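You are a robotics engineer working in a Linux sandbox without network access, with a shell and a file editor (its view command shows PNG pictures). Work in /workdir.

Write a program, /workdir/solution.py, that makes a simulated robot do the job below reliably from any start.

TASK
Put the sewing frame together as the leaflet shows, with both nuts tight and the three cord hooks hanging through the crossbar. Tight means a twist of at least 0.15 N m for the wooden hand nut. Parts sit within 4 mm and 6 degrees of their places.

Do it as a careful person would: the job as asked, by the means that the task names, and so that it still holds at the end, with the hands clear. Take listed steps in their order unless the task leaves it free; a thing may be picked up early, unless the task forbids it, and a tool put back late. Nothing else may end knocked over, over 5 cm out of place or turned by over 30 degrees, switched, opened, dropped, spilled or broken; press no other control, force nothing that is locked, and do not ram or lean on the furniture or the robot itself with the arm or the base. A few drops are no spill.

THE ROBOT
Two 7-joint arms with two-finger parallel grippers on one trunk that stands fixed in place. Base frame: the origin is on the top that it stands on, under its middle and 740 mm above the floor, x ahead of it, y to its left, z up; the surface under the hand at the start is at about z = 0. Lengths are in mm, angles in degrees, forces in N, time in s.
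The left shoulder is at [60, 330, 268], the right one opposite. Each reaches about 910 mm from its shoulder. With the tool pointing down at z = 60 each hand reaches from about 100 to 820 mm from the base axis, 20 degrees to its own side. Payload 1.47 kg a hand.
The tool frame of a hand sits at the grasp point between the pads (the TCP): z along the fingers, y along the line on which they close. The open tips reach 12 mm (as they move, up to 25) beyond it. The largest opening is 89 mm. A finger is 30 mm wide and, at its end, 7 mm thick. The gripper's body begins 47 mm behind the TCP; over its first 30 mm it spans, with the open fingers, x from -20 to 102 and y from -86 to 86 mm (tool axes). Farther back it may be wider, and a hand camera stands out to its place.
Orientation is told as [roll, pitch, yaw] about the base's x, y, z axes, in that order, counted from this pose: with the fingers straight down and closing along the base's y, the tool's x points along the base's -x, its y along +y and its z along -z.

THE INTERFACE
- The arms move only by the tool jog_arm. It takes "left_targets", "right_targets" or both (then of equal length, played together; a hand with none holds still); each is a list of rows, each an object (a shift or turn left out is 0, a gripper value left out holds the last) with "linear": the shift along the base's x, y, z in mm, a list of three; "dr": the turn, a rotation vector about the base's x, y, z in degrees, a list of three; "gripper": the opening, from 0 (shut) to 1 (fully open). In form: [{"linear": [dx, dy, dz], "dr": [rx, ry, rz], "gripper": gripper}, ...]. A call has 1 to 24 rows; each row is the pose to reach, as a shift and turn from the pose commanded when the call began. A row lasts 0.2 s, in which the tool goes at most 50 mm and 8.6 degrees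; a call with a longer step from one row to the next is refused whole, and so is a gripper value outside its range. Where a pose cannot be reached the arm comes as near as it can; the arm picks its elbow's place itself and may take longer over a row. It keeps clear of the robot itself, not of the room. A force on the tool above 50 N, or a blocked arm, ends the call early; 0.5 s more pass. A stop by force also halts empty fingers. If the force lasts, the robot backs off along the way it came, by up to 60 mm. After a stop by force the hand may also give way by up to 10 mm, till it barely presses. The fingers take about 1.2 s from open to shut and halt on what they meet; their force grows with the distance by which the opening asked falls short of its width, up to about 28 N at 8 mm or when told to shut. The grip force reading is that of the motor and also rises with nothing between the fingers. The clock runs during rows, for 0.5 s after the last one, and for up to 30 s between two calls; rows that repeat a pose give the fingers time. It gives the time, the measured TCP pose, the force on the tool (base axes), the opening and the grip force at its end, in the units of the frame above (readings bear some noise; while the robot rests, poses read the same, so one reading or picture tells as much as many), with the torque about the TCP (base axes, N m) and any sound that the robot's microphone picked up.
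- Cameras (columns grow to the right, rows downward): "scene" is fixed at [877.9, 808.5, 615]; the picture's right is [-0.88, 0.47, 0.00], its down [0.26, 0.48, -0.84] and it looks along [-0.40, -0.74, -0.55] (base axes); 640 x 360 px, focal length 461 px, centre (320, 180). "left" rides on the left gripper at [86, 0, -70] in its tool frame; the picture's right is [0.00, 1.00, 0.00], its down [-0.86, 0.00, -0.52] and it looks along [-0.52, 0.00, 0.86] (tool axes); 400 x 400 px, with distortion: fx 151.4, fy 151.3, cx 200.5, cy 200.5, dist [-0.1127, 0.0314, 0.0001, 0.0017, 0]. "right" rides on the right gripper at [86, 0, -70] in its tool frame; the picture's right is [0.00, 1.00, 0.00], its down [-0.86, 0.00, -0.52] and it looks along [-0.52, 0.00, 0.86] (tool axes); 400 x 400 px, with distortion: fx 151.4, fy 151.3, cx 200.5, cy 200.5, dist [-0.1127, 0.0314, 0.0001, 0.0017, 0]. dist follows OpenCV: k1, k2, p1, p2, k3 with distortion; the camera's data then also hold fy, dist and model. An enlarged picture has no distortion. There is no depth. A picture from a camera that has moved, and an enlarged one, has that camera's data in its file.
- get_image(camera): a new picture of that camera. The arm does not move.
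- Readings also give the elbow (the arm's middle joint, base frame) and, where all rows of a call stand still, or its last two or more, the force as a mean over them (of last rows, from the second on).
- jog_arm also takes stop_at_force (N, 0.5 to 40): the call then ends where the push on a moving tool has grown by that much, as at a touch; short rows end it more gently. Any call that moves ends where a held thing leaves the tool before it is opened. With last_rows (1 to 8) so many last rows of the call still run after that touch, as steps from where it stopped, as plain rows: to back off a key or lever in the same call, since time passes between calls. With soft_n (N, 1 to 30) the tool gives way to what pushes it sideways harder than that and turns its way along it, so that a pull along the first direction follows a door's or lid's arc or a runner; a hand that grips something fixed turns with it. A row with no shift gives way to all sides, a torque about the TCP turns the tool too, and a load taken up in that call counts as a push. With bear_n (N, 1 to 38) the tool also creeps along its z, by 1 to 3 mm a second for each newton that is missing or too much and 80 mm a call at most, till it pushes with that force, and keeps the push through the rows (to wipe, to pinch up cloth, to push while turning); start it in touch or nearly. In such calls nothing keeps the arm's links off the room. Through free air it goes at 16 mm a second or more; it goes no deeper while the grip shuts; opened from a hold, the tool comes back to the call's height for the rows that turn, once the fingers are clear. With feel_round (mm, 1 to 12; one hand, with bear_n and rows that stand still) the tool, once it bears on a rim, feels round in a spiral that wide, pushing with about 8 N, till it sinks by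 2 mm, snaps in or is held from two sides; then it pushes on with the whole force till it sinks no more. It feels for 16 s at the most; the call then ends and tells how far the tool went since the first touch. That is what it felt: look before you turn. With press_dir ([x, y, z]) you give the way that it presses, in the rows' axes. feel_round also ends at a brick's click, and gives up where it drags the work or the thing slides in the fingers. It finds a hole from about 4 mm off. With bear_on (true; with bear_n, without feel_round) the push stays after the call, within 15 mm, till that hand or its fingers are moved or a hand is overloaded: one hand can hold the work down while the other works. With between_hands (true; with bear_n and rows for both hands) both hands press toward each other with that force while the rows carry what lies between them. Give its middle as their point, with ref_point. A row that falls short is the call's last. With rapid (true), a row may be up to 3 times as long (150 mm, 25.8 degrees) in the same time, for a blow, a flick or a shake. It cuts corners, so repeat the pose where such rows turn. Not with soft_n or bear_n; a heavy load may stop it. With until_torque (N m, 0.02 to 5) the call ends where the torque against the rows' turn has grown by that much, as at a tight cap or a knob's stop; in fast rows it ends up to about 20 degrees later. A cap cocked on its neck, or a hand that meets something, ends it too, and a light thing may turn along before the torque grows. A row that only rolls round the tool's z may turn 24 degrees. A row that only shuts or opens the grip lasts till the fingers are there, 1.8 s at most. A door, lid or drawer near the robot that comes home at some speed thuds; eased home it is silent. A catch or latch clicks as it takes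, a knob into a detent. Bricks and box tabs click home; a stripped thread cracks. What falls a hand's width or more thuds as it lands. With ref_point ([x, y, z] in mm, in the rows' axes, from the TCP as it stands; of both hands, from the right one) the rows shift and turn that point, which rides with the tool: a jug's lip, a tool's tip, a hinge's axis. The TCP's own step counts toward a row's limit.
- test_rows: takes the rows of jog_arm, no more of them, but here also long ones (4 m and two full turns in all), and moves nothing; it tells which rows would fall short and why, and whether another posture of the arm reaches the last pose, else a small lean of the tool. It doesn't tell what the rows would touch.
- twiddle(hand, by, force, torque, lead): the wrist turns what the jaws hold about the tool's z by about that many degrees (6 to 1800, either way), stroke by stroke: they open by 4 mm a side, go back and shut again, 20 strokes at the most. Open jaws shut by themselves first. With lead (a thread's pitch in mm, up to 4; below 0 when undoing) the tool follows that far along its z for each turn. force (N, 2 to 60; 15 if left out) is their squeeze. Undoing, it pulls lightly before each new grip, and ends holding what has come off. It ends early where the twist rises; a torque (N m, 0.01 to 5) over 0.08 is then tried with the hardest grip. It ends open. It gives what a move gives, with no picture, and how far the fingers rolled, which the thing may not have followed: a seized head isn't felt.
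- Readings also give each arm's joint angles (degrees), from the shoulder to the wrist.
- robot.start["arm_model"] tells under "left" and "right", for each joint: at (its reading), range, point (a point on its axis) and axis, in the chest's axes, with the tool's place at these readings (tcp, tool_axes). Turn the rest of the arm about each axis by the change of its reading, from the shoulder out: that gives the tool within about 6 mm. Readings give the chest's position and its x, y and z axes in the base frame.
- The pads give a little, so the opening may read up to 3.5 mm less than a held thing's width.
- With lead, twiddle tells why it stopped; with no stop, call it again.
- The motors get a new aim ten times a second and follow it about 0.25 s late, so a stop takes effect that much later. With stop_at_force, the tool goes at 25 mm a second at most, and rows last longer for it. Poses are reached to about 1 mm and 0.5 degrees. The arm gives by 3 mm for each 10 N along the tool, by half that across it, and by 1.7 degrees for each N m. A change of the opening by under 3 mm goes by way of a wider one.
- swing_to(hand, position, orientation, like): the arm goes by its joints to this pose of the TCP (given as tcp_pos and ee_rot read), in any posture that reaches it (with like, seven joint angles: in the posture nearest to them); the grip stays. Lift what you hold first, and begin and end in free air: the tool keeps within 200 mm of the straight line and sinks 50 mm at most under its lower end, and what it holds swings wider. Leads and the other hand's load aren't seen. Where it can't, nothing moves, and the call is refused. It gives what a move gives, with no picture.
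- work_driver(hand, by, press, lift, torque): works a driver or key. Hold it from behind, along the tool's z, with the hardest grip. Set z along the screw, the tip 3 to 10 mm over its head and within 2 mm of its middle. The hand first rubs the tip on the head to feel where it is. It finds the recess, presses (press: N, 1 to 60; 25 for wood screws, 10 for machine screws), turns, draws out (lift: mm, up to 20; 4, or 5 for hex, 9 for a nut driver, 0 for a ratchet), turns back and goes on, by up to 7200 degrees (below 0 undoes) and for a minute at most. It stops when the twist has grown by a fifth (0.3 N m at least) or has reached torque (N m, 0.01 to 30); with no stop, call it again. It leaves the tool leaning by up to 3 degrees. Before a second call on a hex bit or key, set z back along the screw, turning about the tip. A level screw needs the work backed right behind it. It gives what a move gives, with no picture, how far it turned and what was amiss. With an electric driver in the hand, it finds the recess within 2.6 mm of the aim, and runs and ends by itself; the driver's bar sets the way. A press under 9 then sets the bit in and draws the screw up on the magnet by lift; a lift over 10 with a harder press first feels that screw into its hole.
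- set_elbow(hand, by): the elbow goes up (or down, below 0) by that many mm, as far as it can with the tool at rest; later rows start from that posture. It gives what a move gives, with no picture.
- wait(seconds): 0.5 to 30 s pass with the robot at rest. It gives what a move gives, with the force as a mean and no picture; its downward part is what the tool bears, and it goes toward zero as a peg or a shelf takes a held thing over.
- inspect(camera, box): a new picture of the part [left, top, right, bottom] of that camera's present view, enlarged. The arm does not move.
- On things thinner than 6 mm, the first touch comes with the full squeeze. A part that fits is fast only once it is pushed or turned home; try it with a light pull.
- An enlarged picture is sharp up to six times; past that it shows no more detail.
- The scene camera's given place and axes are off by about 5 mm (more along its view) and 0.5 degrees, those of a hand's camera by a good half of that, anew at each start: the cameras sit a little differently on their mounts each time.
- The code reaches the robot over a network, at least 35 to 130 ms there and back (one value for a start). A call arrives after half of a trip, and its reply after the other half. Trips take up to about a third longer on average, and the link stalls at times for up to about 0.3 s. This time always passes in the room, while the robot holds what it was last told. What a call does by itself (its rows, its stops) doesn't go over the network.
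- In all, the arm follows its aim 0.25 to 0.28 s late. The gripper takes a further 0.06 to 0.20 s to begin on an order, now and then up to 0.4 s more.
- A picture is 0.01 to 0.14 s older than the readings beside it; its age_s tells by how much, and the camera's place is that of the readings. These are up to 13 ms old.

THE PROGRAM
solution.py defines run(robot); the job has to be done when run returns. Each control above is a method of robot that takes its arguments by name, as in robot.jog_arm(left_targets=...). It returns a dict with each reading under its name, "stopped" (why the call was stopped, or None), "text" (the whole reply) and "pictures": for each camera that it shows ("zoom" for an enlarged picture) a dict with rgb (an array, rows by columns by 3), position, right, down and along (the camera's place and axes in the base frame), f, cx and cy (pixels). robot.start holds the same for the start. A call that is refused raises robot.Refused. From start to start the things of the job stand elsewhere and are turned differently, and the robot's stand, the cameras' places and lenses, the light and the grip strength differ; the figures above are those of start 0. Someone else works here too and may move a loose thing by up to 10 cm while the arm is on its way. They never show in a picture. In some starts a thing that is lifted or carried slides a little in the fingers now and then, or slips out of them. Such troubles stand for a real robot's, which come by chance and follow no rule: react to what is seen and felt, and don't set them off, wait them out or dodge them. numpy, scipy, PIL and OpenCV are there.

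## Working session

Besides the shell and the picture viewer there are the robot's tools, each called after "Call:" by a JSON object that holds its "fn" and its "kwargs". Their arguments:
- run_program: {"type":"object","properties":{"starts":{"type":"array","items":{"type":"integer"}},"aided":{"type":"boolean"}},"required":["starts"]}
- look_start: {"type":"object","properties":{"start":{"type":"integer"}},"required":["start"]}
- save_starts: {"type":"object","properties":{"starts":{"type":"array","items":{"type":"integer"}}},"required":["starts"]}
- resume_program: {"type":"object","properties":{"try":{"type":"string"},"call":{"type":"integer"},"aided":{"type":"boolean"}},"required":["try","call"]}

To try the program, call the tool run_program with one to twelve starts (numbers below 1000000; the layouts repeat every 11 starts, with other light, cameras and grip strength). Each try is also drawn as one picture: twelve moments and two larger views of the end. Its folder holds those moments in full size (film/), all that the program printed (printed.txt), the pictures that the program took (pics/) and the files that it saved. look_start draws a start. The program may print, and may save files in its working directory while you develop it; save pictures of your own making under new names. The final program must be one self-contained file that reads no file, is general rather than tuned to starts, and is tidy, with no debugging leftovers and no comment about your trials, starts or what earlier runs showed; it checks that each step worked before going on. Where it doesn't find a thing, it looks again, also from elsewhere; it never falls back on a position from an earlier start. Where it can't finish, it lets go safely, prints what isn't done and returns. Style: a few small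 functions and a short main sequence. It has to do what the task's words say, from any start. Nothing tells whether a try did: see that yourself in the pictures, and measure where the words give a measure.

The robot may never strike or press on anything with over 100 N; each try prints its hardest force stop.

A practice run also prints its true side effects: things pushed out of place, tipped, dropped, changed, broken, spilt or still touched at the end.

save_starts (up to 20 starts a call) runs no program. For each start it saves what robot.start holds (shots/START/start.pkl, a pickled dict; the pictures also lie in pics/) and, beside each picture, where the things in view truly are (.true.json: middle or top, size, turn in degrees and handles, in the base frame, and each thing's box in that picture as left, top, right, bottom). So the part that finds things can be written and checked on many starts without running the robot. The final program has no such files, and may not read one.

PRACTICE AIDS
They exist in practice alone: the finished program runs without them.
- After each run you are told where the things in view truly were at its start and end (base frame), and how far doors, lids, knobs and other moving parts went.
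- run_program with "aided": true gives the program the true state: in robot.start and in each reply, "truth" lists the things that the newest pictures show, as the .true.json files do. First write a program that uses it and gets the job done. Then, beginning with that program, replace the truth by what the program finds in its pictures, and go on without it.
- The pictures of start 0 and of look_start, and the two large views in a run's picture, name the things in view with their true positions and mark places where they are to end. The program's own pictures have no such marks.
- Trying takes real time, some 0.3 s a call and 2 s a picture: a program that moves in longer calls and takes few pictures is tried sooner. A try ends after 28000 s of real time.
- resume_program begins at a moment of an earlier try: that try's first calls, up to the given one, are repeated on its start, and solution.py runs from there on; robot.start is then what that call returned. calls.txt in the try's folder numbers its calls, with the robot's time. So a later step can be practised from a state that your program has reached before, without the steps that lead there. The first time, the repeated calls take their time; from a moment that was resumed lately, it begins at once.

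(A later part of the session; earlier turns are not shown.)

```bash
cd /workdir/dev; cat mk.sh; wc -l p1_vision.py p2_hand.py p3_job.py p9_log.py p8_lab.py; cat p1_vision.py
```

```text
cd /workdir/dev; cat p1_vision.py p2_hand.py p3_job.py > sol.py; cat sol.py p9_log.py > ../solution.py; python -m pyflakes sol.py 2>/dev/null || python -m py_compile ../solution.py
  412 p1_vision.py
  175 p2_hand.py
  634 p3_job.py
   99 p9_log.py
   45 p8_lab.py
 1365 total
"""Assemble the sewing frame in the leaflet's order, guided by the hand cameras and by touch.

Lengths are in mm and angles in degrees. A pose is a 4 x 4 matrix. A part's own frame has its
origin in the middle of its underside, z up and y along its length.
"""
from contextlib import suppress
from dataclasses import dataclass, field
from itertools import product

import cv2
import numpy as np
from numpy.linalg import inv, norm
from scipy import ndimage, optimize
from scipy.spatial.transform import Rotation

UP = np.array([0.0, 0.0, 1.0])


# ---------------------------------------------------------------- poses

def pose(xyz=(0, 0, 0), yaw=0.0, pitch=0.0, roll=0.0):
    T = np.eye(4)
    T[:3, :3] = Rotation.from_euler("xyz", [roll, pitch, yaw], degrees=True).as_matrix()
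    T[:3, 3] = xyz
    return T


def tool_pose(xyz, yaw, pitch=0.0, roll=0.0):
    """A hand's pose from its readings; the fingers point down when pitch and roll are 0."""
    return pose(xyz, yaw, pitch, roll) @ np.diag([-1.0, 1.0, -1.0, 1.0])


def nudged(T, step):
    """T shifted by step[:3] and turned about its origin by step[3:], both in the outer axes."""
    out = T.copy()
    out[:3, :3] = Rotation.from_rotvec(step[3:], degrees=True).as_matrix() @ T[:3, :3]
    out[:3, 3] += step[:3]
    return out


def step_to(A, B):
    """The step that nudges pose A onto pose B."""
    turn = Rotation.from_matrix(B[:3, :3] @ A[:3, :3].T).as_rotvec(degrees=True)
    return np.r_[B[:3, 3] - A[:3, 3], turn]


def raised(T, height):
    return pose(UP * height) @ T


def placed(T, points):
    return np.asarray(points, float) @ T[:3, :3].T + T[:3, 3]


def yaw_of(T):
    return np.degrees(np.arctan2(-T[0, 1], T[1, 1]))


def wrapped(angle, period=360.0):
    return (angle + period / 2) % period - period / 2


def unit(v):
    return v / np.maximum(norm(v, axis=-1, keepdims=True), 1e-9)


# ---------------------------------------------------------------- edge models of the parts
# A model has one row for each sample of an edge: point, tangent, the normals of the two faces
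# that meet there, and a flag for smooth surfaces, which show an edge only as an outline.

def edge(a, b, face, other, smooth=0, gap=3.0):
    a, b = np.array(a, float), np.array(b, float)
    count = max(1, round(norm(b - a) / gap))
    share = (np.arange(count) + 0.5) / count
    rest = np.r_[unit(b - a), face, other, smooth]
    return np.c_[a + np.outer(share, b - a), np.tile(rest, (count, 1))]


def rectangle(dx, dy, x=0.0, y=0.0):
    return np.array([(1, 1), (-1, 1), (-1, -1), (1, -1)]) * [dx / 2, dy / 2] + [x, y]


def polygon(radius, sides, y=0.0):
    angle = np.arange(sides) * 2 * np.pi / sides
    return radius * np.c_[np.cos(angle), np.sin(angle)] + [0, y]


def circle(radius, y=0.0):
    sides = int(16 + 2 * radius)
    return polygon(radius / np.cos(np.pi / sides), sides, y)


def rim(corners, z, face=UP, gap=3.0):
    """A level outline, between a level face and the walls round it."""
    return np.vstack([edge([*a, z], [*b, z], face, unit(np.r_[b[1] - a[1], a[0] - b[0], 0]), gap=gap)
                      for a, b in zip(corners, np.roll(corners, -1, axis=0))])


def slab(width, length, z, face=UP):
    """The outline of a long block, with its short ends sampled closely."""
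    a, b, c, d = np.c_[rectangle(width, length), np.full(4, z)]
    return np.vstack([edge(p, q, face, unit(np.cross(q - p, UP)), gap=norm(q - p) / count)
                      for p, q, count in [(a, b, 10), (b, c, 30), (c, d, 10), (d, a, 30)]])


def hole(corners, z, gap=2.0):
    rows = rim(corners, z, gap=gap)
    rows[:, 9:12] = UP
    return rows


def ridges(corners, low, high):
    """The upright edges of a prism."""
    walls = rim(corners, 0, gap=np.inf)[:, 9:12]
    return np.vstack([edge([*c, low], [*c, high], walls[i - 1], walls[i]) for i, c in enumerate(corners)])


def flanks(corners, height):
    """The lower and upright edges of a prism."""
    return [rim(corners, 0, -UP, gap=5), ridges(corners, 0, height)]


def tube(a, b, radius, gap=3.0):
    """A round rod whose axis is square to x."""
    side = np.cross(unit(np.subtract(b, a, dtype=float)), [1, 0, 0])
    ring = [c * np.array([1, 0, 0]) + s * side for c, s in polygon(1, 72)]
    return np.vstack([edge(a + radius * ring[i - 1], b + radius * ring[i - 1], ring[i - 2] + ring[i - 1],
                           ring[i - 1] + ring[i], 1, gap) for i in range(len(ring))])


def carried(T, rows):
    """A model moved to pose T."""
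    return np.c_[placed(T, rows[:, :3]), (rows[:, 3:12].reshape(-1, 3) @ T[:3, :3].T).reshape(-1, 9), rows[:, 12]]


def box(size):
    return np.array(list(product((-0.5, 0.5), (-0.5, 0.5), (0, 1)))) * size


# Colours, as ranges of hue (degrees) and of chroma.
WOOD, BROWN, RED = ((24, 58), (15, 255)), ((5, 62), (8, 110)), ((-10, 23), (25, 255))
BLACK, BRASS = ((-180, 80), (0, 48)), ((34, 66), (25, 255))


@dataclass(eq=False)
class Kind:
    name: str
    size: tuple             # the box round it
    rest: float             # height of its underside where it is laid out
    period: float           # turn after which it looks the same from above, 0 if round
    top: np.ndarray         # level edges that are seen from above
    tint: tuple             # its colour ...
    probes: list            # ... at these points
    sides: list = field(default_factory=list)       # further edges
    hidden: list = field(default_factory=list)      # edges that show once it is out of its holder
    details: list = field(default_factory=list)     # groups of points that deserve a close look
    least: float = 0.5      # the lowest score in a search that is worth a closer fit
    solid: list = None      # boxes inside it, which hide what lies behind
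    holds: "Kind" = None    # what stands or hangs in it ...
    holes: tuple = ()       # ... at these places along its length

    def __post_init__(self):
        self.solid = self.solid or [box(np.subtract(self.size, 3)) + 1.5 * UP]
        for y in self.holes:
            self.top = np.vstack([self.top, carried(pose((0, y, self.holds.rest - self.rest)), self.holds.top)])
        self.edges = np.vstack([self.top, *self.sides])


BOARD_TOP, BED_TOP = 12.0, 36.0
ROW_X, POST_Y, SLOT_Y = 35.0, 112.0, 50.0       # the bed's row of holes, the crossbar's slots
GROOVE_DEPTH, TENON, SHOULDER, POST_LENGTH, PITCH = 9.0, 28.0, 163.5, 210.0, 1.75
COLLAR_HEIGHT, BAR_HEIGHT, NUT_HEIGHT, HOOK_DROP, HOOK_LENGTH = 11.0, 14.0, 16.0, 49.0, 61.0
HEXAGON = polygon(33.9 / np.sqrt(3), 6)
TENON_CORNERS = np.array([placed(pose(yaw=turn), (8, y, 0))[:2] for turn in range(0, 360, 90) for y in (-6.8, 6.8)])
HOOK_WIRE = np.array([(0, y, z) for y, z in [(0, 49), (0, 18), (4.6, 13.4), (6.5, 8.6), (4.6, 3.8), (0, 1.8),
                                             (-4.6, 3.8), (-6.5, 8.6)]])
POST_TIP = np.vstack([rim(circle(3.5), POST_LENGTH, gap=1.5), tube((0, 0, 190), (0, 0, 204), 5.7, 1.5)])

BED = Kind("frame bed", (130, 274, BED_TOP), BOARD_TOP, 360,
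           np.vstack([rim(rectangle(130, 274), BED_TOP, gap=6),
                      hole(rectangle(12.9, 159.2, ROW_X), BED_TOP, gap=5),
                      *[hole(rectangle(16.4, 16.4, ROW_X, y), BED_TOP) for y in (-POST_Y, POST_Y)]]),
           WOOD, [(x, y, BED_TOP) for x in (-40, 0) for y in (-100, 0, 100)],
           [rim(rectangle(130, 274), 0, -UP, gap=12)], least=0.35)
STRIP = Kind("fence strip", (12, 158, 22), BOARD_TOP, 180, slab(11.7, 157.4, 22),
             BROWN, [(0, y, 22) for y in (-70, -35, 0, 35, 70)],
             [slab(11.7, 157.4, 0, -UP), ridges(rectangle(11.7, 157.4), 0, 22)])
POST = Kind("upright", (28, 28, POST_LENGTH), 16.0, 0,
            np.vstack([rim(circle(3.5), POST_LENGTH), rim(circle(12), SHOULDER), rim(circle(14), TENON + 6)]),
            WOOD, [(0, 0, z) for z in (50, 80, 110, 140, 170, 200)],
            [tube((0, 0, 45), (0, 0, 145), 9.5, 5), tube((0, 0, 168), (0, 0, 203), 5.7),
             rim(circle(14), TENON, -UP), rim(circle(12), SHOULDER - 4, -UP), rim(circle(6), POST_LENGTH - 6)],
            hidden=[rim(TENON_CORNERS, 1.1, -UP, gap=0.8), ridges(TENON_CORNERS, 2, 14)],
            details=[box((28, 28, 35)), box((24, 24, 20)) + UP * 155], least=0.25,
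            solid=[box((13.4, 13.4, 130)) + UP * 33, box((19.5, 19.5, 4)) + UP * TENON])
COLLAR = Kind("collar", (36, 36, COLLAR_HEIGHT), BOARD_TOP, 0,
              np.vstack([rim(circle(18), COLLAR_HEIGHT), hole(circle(6.5), COLLAR_HEIGHT)]),
              BLACK, [(*p, COLLAR_HEIGHT) for p in polygon(12, 6)], [rim(circle(18), 0, -UP)], least=0.4,
              solid=[box((25, 25, 9)) + UP])
BAR = Kind("crossbar", (26, 262, BAR_HEIGHT), 20.0, 180,
           np.vstack([rim(rectangle(26, 262), BAR_HEIGHT, gap=5),
                      *[hole(circle(6.65, y), BAR_HEIGHT) for y in (-POST_Y, POST_Y)],
                      *[hole(rectangle(6.6, 22.4, 0, y), BAR_HEIGHT, 2.5) for y in (-SLOT_Y, 0, SLOT_Y)]]),
           WOOD, [(0, y, BAR_HEIGHT) for y in (-125, -80, -25, 25, 80, 125)],
           flanks(rectangle(26, 262), BAR_HEIGHT), least=0.35)
NUT = Kind("hand nut", (39, 34, NUT_HEIGHT), BOARD_TOP, 60,
           np.vstack([rim(HEXAGON, NUT_HEIGHT, gap=2.5), hole(circle(6.3), NUT_HEIGHT)]),
           RED, [(*p, NUT_HEIGHT) for p in polygon(12, 6)],
           flanks(HEXAGON, NUT_HEIGHT), least=0.35, solid=[box((24, 24, 14)) + UP])
HOOK = Kind("cord hook", (20, 20, HOOK_LENGTH), 27.0, 0, rim(circle(9.8), HOOK_LENGTH),
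            BRASS, [(*p, HOOK_LENGTH) for p in polygon(6, 6)],
            [rim(circle(9.8), HOOK_DROP, -UP), tube((0, 0, HOOK_DROP), (0, 0, HOOK_LENGTH), 10, 2)],
            hidden=[tube(a, b, 1.8, 1.5) for a, b in zip(HOOK_WIRE, HOOK_WIRE[1:])], least=0.4,
            solid=[box((13, 13, 10)) + UP * 50])
RACK = Kind("hook rack", (30, 150, 64), BOARD_TOP, 180, slab(30, 150, 64),
            BROWN, [(0, y, 64) for y in (-68, -22, 22, 68)], least=0.35, holds=HOOK, holes=(-45, 0, 45))
STAND = Kind("stand", (44, 140, 32), BOARD_TOP, 180, slab(44, 140, 32),
             BROWN, [(x, y, 32) for x in (-15, 15) for y in (-62, 0, 62)], least=0.25, holds=POST, holes=(-40, 40))


# ---------------------------------------------------------------- seeing

class View:
    """A picture. `mount` is the camera's error: a step in its own axes."""

    def __init__(self, picture, mount):
        self.picture, self.mount, self.told = picture, mount, camera_pose(picture)
        self.rgb = picture["rgb"].astype(np.float32)
        self.solids = []    # poses and boxes of what is in the way
        self.own = []       # boxes inside the part that is looked at

    def camera(self):
        return self.told @ nudged(np.eye(4), self.mount)

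    def project(self, points):
        p, local = self.picture, placed(inv(self.camera()), points)
        xy = local[..., :2] / np.maximum(local[..., 2:], 1.0)
        return lens(p, xy) - 0.5

    def scale(self, point):
        """Pixels for each mm at this point."""
        return self.picture["f"] / max(placed(inv(self.camera()), point)[2], 20.0)

    def shows(self, points, solids=()):
        """Which points lie in the picture with nothing known in front of them."""
        uv, eye = self.project(points), self.camera()[:3, 3]
        inside = np.all((uv > 3) & (uv < np.array(self.rgb.shape[1::-1]) - 4), axis=-1)
        for T, corners in [*self.solids, *solids]:
            start = placed(inv(T), eye)
            ray = placed(inv(T), np.asarray(points)[inside]) - start + 1e-6
            a, b = (corners[0] - start) / ray, (corners[-1] - start) / ray
            enter, leave = np.minimum(a, b).max(axis=-1), np.maximum(a, b).min(axis=-1)
            inside[inside] = ~((enter < leave) & (enter < 1) & (leave > 0))
        return inside

    def visible(self, edges, T):
        """The rows of a model that can be seen with the part at pose T."""
        ray = placed(inv(T), self.camera()[:3, 3]) - edges[:, :3]
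        one, two = (ray * edges[:, 6:9]).sum(axis=1) > 0, (ray * edges[:, 9:12]).sum(axis=1) > 0
        edges = edges[np.where(edges[:, 12] > 0, one != two, one | two)]
        return edges[self.shows(placed(T, edges[:, :3]), [(T, corners) for corners in self.own])]

    def sample(self, uv, image=None):
        """Values of the picture, or of a map of it, at these pixels."""
        image = self.rgb if image is None else image
        flat = uv.reshape(-1, 2).astype(np.float32)
        grid = np.pad(flat, ((0, -len(flat) % 512 or 512), (0, 0))).reshape(-1, 512, 2)
        values = cv2.remap(image, grid, None, cv2.INTER_LINEAR, borderMode=cv2.BORDER_REPLICATE)
        return values.reshape(-1, image.shape[2])[:len(flat)].reshape(*uv.shape[:-1], -1)


def camera_pose(picture):
    T = pose(picture["position"])
    T[:3, :3] = Rotation.from_matrix(np.c_[picture["right"], picture["down"], picture["along"]]).as_matrix()
    return T


def lens(picture, xy):
    """Pixels for directions x / z, y / z in a camera's axes."""
    if picture.get("dist") is not None:
        k1, k2, p1, p2, k3 = picture["dist"]
        x, y = xy[..., :1], xy[..., 1:]
        r2 = x * x + y * y
        skew = np.concatenate([2 * p1 * x * y + p2 * (r2 + 2 * x * x), p1 * (r2 + 2 * y * y) + 2 * p2 * x * y], -1)
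        xy = xy * (1 + r2 * (k1 + r2 * (k2 + r2 * k3))) + skew
    return xy * picture["f"] + [picture["cx"], picture["cy"]]


def edge_field(rgb, blur):
    """Each pixel's edge direction as a doubled angle, of length near 1 on any clear edge."""
    image = cv2.GaussianBlur(np.log(rgb + 15), (0, 0), blur)
    gx, gy = [cv2.Sobel(image, cv2.CV_32F, dx, 1 - dx) * (blur / 8) for dx in (1, 0)]
    xx, yy, xy = (gx * gx).sum(axis=2), (gy * gy).sum(axis=2), (gx * gy).sum(axis=2)
    return np.dstack([yy - xx, -2 * xy]) / (xx + yy + 0.05 ** 2)[..., None]


def doubled(direction):
    x, y = np.moveaxis(unit(direction), -1, 0)
    return np.stack([x * x - y * y, 2 * x * y], axis=-1)


def trace(view, edges, T, reach):
    """Follow a model's visible edges in the picture, up to `reach` mm from where they are expected.

    Gives the model's points, the pixels found, the normals there and which points showed an edge.
    """
    edges = view.visible(edges, T)
    points = edges[:, :3]
    if not len(points):
        return points, np.zeros((0, 2)), np.zeros((0, 2)), np.zeros(0, bool)
    uv = view.project(placed(T, points))
    along = unit(view.project(placed(T, points + 0.1 * edges[:, 3:6])) - uv)
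    across = along[:, ::-1] * [-1, 1]
    band = max(reach * view.scale(placed(T, points.mean(axis=0))), 1.5)
    offsets = np.arange(-band - 3, band + 3.01, 0.25)
    line = uv[:, None] + offsets[:, None] * across[:, None]
    profile = np.mean([view.sample(line + k * along[:, None]) for k in (-1.5, 0, 1.5)], axis=0)
    slope = norm(ndimage.gaussian_filter1d(profile, 3.5, axis=1, order=1), axis=2) * 4
    strength = slope / (2.0 + 0.015 * profile.mean(axis=2))
    peak = (slope == ndimage.maximum_filter1d(slope, 7, axis=1)) & (abs(offsets) <= band) & (strength > 0.8)
    merit = peak * strength / (strength + 3) * np.exp(-(offsets / band) ** 2)
    return points, uv + offsets[merit.argmax(axis=1), None] * across, across, merit.max(axis=1) > 0


def misses(view, T, traced):
    points, found, across, seen = traced
    return ((view.project(placed(T, points[seen])) - found[seen]) * across[seen]).sum(axis=1)


def agreement(views, edges, T):
    """The share of a model's visible edges that the pictures bear out."""
    seen = np.concatenate([trace(view, edges, T, 0.4)[3] for view in views])
    return seen.sum() / max(len(seen), 15)


def refine(views, edges, T, spread, reaches=(2.5, 1.2, 0.6, 0.4), axes=np.eye(4)):
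    """Fit a model's pose to the pictures; `spread` is how far each step in `axes` may plausibly go."""
    spread, start = np.array(spread, float), inv(axes) @ T
    free, step = spread > 0, np.zeros(6)

    def moved(values):
        step[free] = values
        return axes @ nudged(start, step)

    def errors(values):
        at = moved(values)
        return np.concatenate([misses(view, at, t) for view, t in zip(views, traces)] + [3 * values / spread[free]])

    for reach in reaches:
        traces = [trace(view, edges, T, reach) for view in views]
        T = moved(optimize.least_squares(errors, step[free], loss="soft_l1", f_scale=0.5, max_nfev=12).x)
    return T


def match(views, edges, poses, blur):
    """How well a model's edges, blurred by so many mm, lie along the pictures' at each of some nearby poses."""
    poses, total, count = np.array(poses), np.zeros(len(poses)), 0
    middle = poses[len(poses) // 2]
    for view in views:
        rows = view.visible(edges, middle)
        if not len(rows):
            continue
        rows = rows[::len(rows) // 150 + 1]
        strokes = edge_field(view.rgb, max(1.0, blur * view.scale(placed(middle, rows[:, :3].mean(axis=0)))))
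        uv, ahead = [view.project(np.einsum("nij,kj->nki", poses[:, :3, :3], p) + poses[:, None, :3, 3])
                     for p in (rows[:, :3], rows[:, :3] + 0.1 * rows[:, 3:6])]
        total += (view.sample(uv, strokes) * doubled(ahead - uv)).sum(axis=(1, 2))
        count += len(rows)
    return total / max(count, 15)


def best_of(views, edges, poses, blur=1.0):
    scores = match(views, edges, poses, blur)
    return poses[np.argmax(scores) if scores.any() else len(poses) // 2]


def has_tint(view, kind, T):
    points = placed(T, kind.probes)
    rgb = view.sample(view.project(points))[view.shows(points)]
    (low, high), (pale, vivid) = kind.tint
    chroma = np.ptp(rgb, axis=1)
    hue = np.degrees(np.arctan2(np.sqrt(3) * (rgb[:, 1] - rgb[:, 2]), rgb @ (2, -1, -1))) * (chroma > 7)
    return len(rgb) > 1 and np.mean((low <= hue) & (hue <= high) & (pale <= chroma) & (chroma <= vivid)) >= 0.5


def sweep(view, kind, z, centre, half, cell=1.5):
    """Likely poses of a kind of part, standing level at height z within a square, the best first."""
    ticks = np.arange(-half, half + cell, cell)
    xs, ys = np.meshgrid(centre[0] + ticks, centre[1] + ticks)
    fields = {}
    for level in np.unique(kind.top[:, 2]):
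        points = np.dstack([xs, ys, np.full_like(xs, z + level)])
        smooth = cv2.GaussianBlur(view.rgb, (0, 0), max(0.3, 0.4 * cell * view.scale([*centre[:2], z + level])))
        fields[level] = edge_field(view.sample(view.project(points), smooth), 0.9) * view.shows(points)[..., None]
    radius = int(norm(kind.top[:, :2], axis=1).max() / cell) + 2
    turns = np.arange(0, kind.period, 120 / radius) if kind.period else [0.0]
    best, best_turn = np.full(xs.shape, -1.0), np.zeros(xs.shape)
    for turn in turns:
        score = 0.0
        for level, strokes in fields.items():
            rows, spin = kind.top[kind.top[:, 2] == level], pose(yaw=turn)
            column, row = np.round(placed(spin, rows[:, :3])[:, :2] / cell + radius).astype(int).T
            stamp = np.zeros((2 * radius + 1, 2 * radius + 1, 2), np.float32)
            np.add.at(stamp, (row, column), doubled(placed(spin, rows[:, 3:6])[:, :2]) / len(kind.top))
            for c in (0, 1):
                score = score + cv2.filter2D(strokes[..., c].copy(), -1, stamp[..., c].copy(),
                                             borderType=cv2.BORDER_CONSTANT)
        best_turn[score > best] = turn
        best = np.maximum(best, score)
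    peaks = np.argwhere((best == ndimage.maximum_filter(best, 9)) & (best > 0.25))
    peaks = sorted(map(tuple, peaks), key=lambda at: -best[at])
    return [(best[at], pose([xs[at], ys[at], z], best_turn[at])) for at in peaks[:25]]
```

```bash
cd /workdir/dev; cat p2_hand.py
```

```text
# ---------------------------------------------------------------- the hands

FULL_OPENING, TIP = 89.0, 25.0      # the fingertips reach up to TIP beyond the tool's origin
ARM_SPAN = 640.0                    # from the shoulder to the wrist, with the elbow a little bent


class Trouble(Exception):
    """A step went wrong; it may be tried again."""


class Hand:
    """One arm with its camera. Its pose is taken from the camera's, which reads more truly."""

    def __init__(self, robot, side):
        self.robot, self.side, self.sign = robot, side, 1 if side == "left" else -1
        self.reply, self.mount, self.bias = robot.start, np.zeros(6), np.zeros(6)
        self.optics = robot.start["pictures"][side]
        self.carriers = [inv(self.reading()) @ camera_pose(self.optics)]
        self.aim = self.reading()
        self.part = self.grasp = None       # what it holds, and that part's pose in the tool's frame
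        self.hold_width = 0.0

    def __getitem__(self, name):
        return self.reply[f"{self.side}_{name}"]

    def call(self, control, **arguments):
        try:
            self.reply = getattr(self.robot, control)(**arguments)
        except self.robot.Refused as refusal:
            raise Trouble(f"the robot refused: {refusal}") from refusal
        return self.reply["stopped"]

    def reading(self):
        return tool_pose(self["tcp_pos"], *self["ee_rot"][::-1])

    def pose(self):
        return nudged(self.reading(), self.bias)

    def yaw(self):
        """The hand's yaw, counted on from 180 the way its wrist has turned."""
        joints = self["joint angles"]
        rough = 180 + self.sign * (joints[6] - joints[0] - joints[2])
        return rough + wrapped(yaw_of(self.pose()) - rough)

    def carrier(self):
        """The camera's told pose in the tool's frame."""
        return nudged(self.carriers[0], np.mean([step_to(self.carriers[0], c) for c in self.carriers], axis=0))

    def solids(self):
        """Boxes that stand for the fingers, their links and the gripper's body."""
        half = self["width"] / 2
        boxes = [box((30, 14, 50)) + (0, s * (half + 7), -25) for s in (-1, 1)]
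        boxes += [box((40, 41, 35)) + (0, s * (half + 24.5), -47) for s in (-1, 1)]
        return [(self.pose(), corners) for corners in [*boxes, box((70, 130, 250)) - UP * 304]]

    def look(self, points, margin=10.0):
        """An enlarged picture of these points and a margin round them."""
        wide = View(self.optics, self.mount)
        wide.told = self.pose() @ self.carrier()
        uv, size = wide.project(np.array(points)), len(wide.rgb)
        half = np.ptp(uv, axis=0).max() / 2 + margin * wide.scale(np.mean(points, axis=0))
        half = np.clip(half, 0.06 * size, size / 2)
        middle = np.clip((uv.min(axis=0) + uv.max(axis=0)) / 2, half, size - half)
        frame = [int(v) for v in (*(middle - half), *(middle + half))]
        view = View(self.robot.inspect(camera=self.side, box=frame)["pictures"]["zoom"], self.mount)
        self.bias = step_to(self.reading(), view.told @ inv(self.carrier()))
        view.solids = self.solids()
        return view

    def reach(self, xyz):
        """How far the wrist is from the shoulder with the fingers pointing down at xyz."""
        return np.hypot(np.hypot(xyz[0] - 60, xyz[1] - 330 * self.sign) - 76, xyz[2] - 21)

    def within_reach(self, xyz):
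        """The point, drawn toward the hand's own side of the bench as far as the arm needs."""
        home = np.array([420, 330 * self.sign, xyz[2]])
        points = np.linspace((max(xyz[0], 350), *xyz[1:]), home, 30)
        return next((point for point in points if self.reach(point) < ARM_SPAN - 20), home)

    def swing(self, xyz):
        """Go by the joints to the elbow-up posture, camera on the far side, shoulder turned from the leaflet."""
        bearing = np.degrees(np.arctan2(330 - xyz[1] * self.sign, xyz[0] - 60))
        self.call("swing_to", hand=self.side, position=[float(v) for v in xyz], orientation=[0, 0, 180],
                  like=[bearing + 30, -25, -25, 120, -10, 85, bearing])
        self.aim = self.pose()

    def follow(self, poses, pace=30.0, opening=None, **options):
        """Move through poses at so many mm a row; tells why it stopped early, if it did."""
        rows, last = [], self.aim
        for T in poses:
            step = step_to(last, T)
            spins = norm(step[:5]) + norm(T[:2, 2]) < 1e-6 and not self.part
            count = int(max(norm(step[:3]) / pace, norm(step[3:]) / (21 if spins else 7.5))) + 1
            rows += [nudged(last, step * (i + 1) / count) for i in range(count)]
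            last = T
        rows.append(last)
        grip = {} if opening is None else {"gripper": min(opening / FULL_OPENING, 1.0)}
        for first in range(0, len(rows), 24):
            steps = [step_to(self.aim, T).round(3) for T in rows[first:first + 24]]
            targets = [{"linear": s[:3].tolist(), "dr": s[3:].tolist(), **grip} for s in steps]
            stopped = self.call("jog_arm", **{f"{self.side}_targets": targets}, **options)
            if stopped:
                way = unit(steps[-1][:3])
                gone = step_to(self.aim, self.pose())
                self.aim = nudged(self.aim, np.r_[way * (way @ gone[:3]), 0, 0, 0] if "stop_at_force" in options else gone)
                return stopped
            self.aim = rows[first:first + 24][-1]
        return None

    def go(self, *poses, **options):
        """Move through free air."""
        stopped = self.follow(poses, **options)
        self.check_hold()
        off = step_to(self.aim, self.pose())
        if stopped or norm(off[:3]) > 8:
            self.aim = self.pose()
            raise Trouble(f"the {self.side} hand did not get there: {stopped}")
        self.aim = nudged(self.aim, off * [0.3, 0.3, 0.3, 0, 0, 0])

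    def shift(self, by, **options):
        self.go(pose(by) @ self.aim, **options)

    def rise(self, height):
        """Go straight up to this height from wherever the hand has stopped."""
        for _ in range(3):
            self.aim = self.pose()
            if not self.follow([raised(self.aim, max(height - self.aim[2, 3], 0))]):
                return

    def press(self, by, force, pace=2.0):
        """Move gently until the push has grown by `force`; tells whether it met something."""
        stopped = self.follow([pose(by) @ self.aim], pace, stop_at_force=force)
        self.check_hold()
        return stopped is not None

    def bear(self, force):
        """Settle on what the hand has met, pushing along the fingers with this force."""
        self.call("jog_arm", **{f"{self.side}_targets": [{}] * 6}, bear_n=force)
        self.aim = self.pose()

    def steer(self, point, goal, within):
        """Bring a point of the tool's frame over a goal as closely as the arm's small steps allow."""
        for gain in (1.0, 0.7, 0.6, 0.6, 0.6):
            miss = goal - placed(self.pose(), point)
            if norm(miss[:2]) < within and abs(miss[2]) < 1.5:
                return
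            self.follow([pose(gain * miss) @ self.aim])
            self.check_hold()

    def set_fingers(self, opening):
        self.call("jog_arm", **{f"{self.side}_targets": [{"gripper": min(opening / FULL_OPENING, 1.0)}]})

    def check_hold(self):
        if self.part and self["width"] < self.hold_width - 4:
            part, self.part = self.part, None
            part.pose, part.lost = self.pose() @ self.grasp, True
            self.set_fingers(50)
            raise Trouble(f"the {part.kind.name} slipped out of the fingers")

    def let_go(self):
        self.part = None
        self.set_fingers(self["width"] + 16)

    def outline(self, opening=None):
        """Points on the underside of the hand and of what it holds, in the tool's frame."""
        half = (self["width"] if opening is None else opening) / 2
        points = [(x, s * y, z) for s in (-1, 1) for xs, y, z in
                  [((-15, 0, 15), half, TIP), ((-15, 0, 15), half + 9, TIP), ((-15, 15), half + 18, 5),
                   ((-18, 18), half + 42, -22), ((-35, 0, 35), 20, -47), ((-35, 0, 35), 50, -47),
                   ((55, 80, 102), 20, -50), ((-60, -85), 22, -70)] for x in xs]
        if self.part:
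            points += list(placed(self.grasp, self.part.filling()))
        return np.array(points, float)
```

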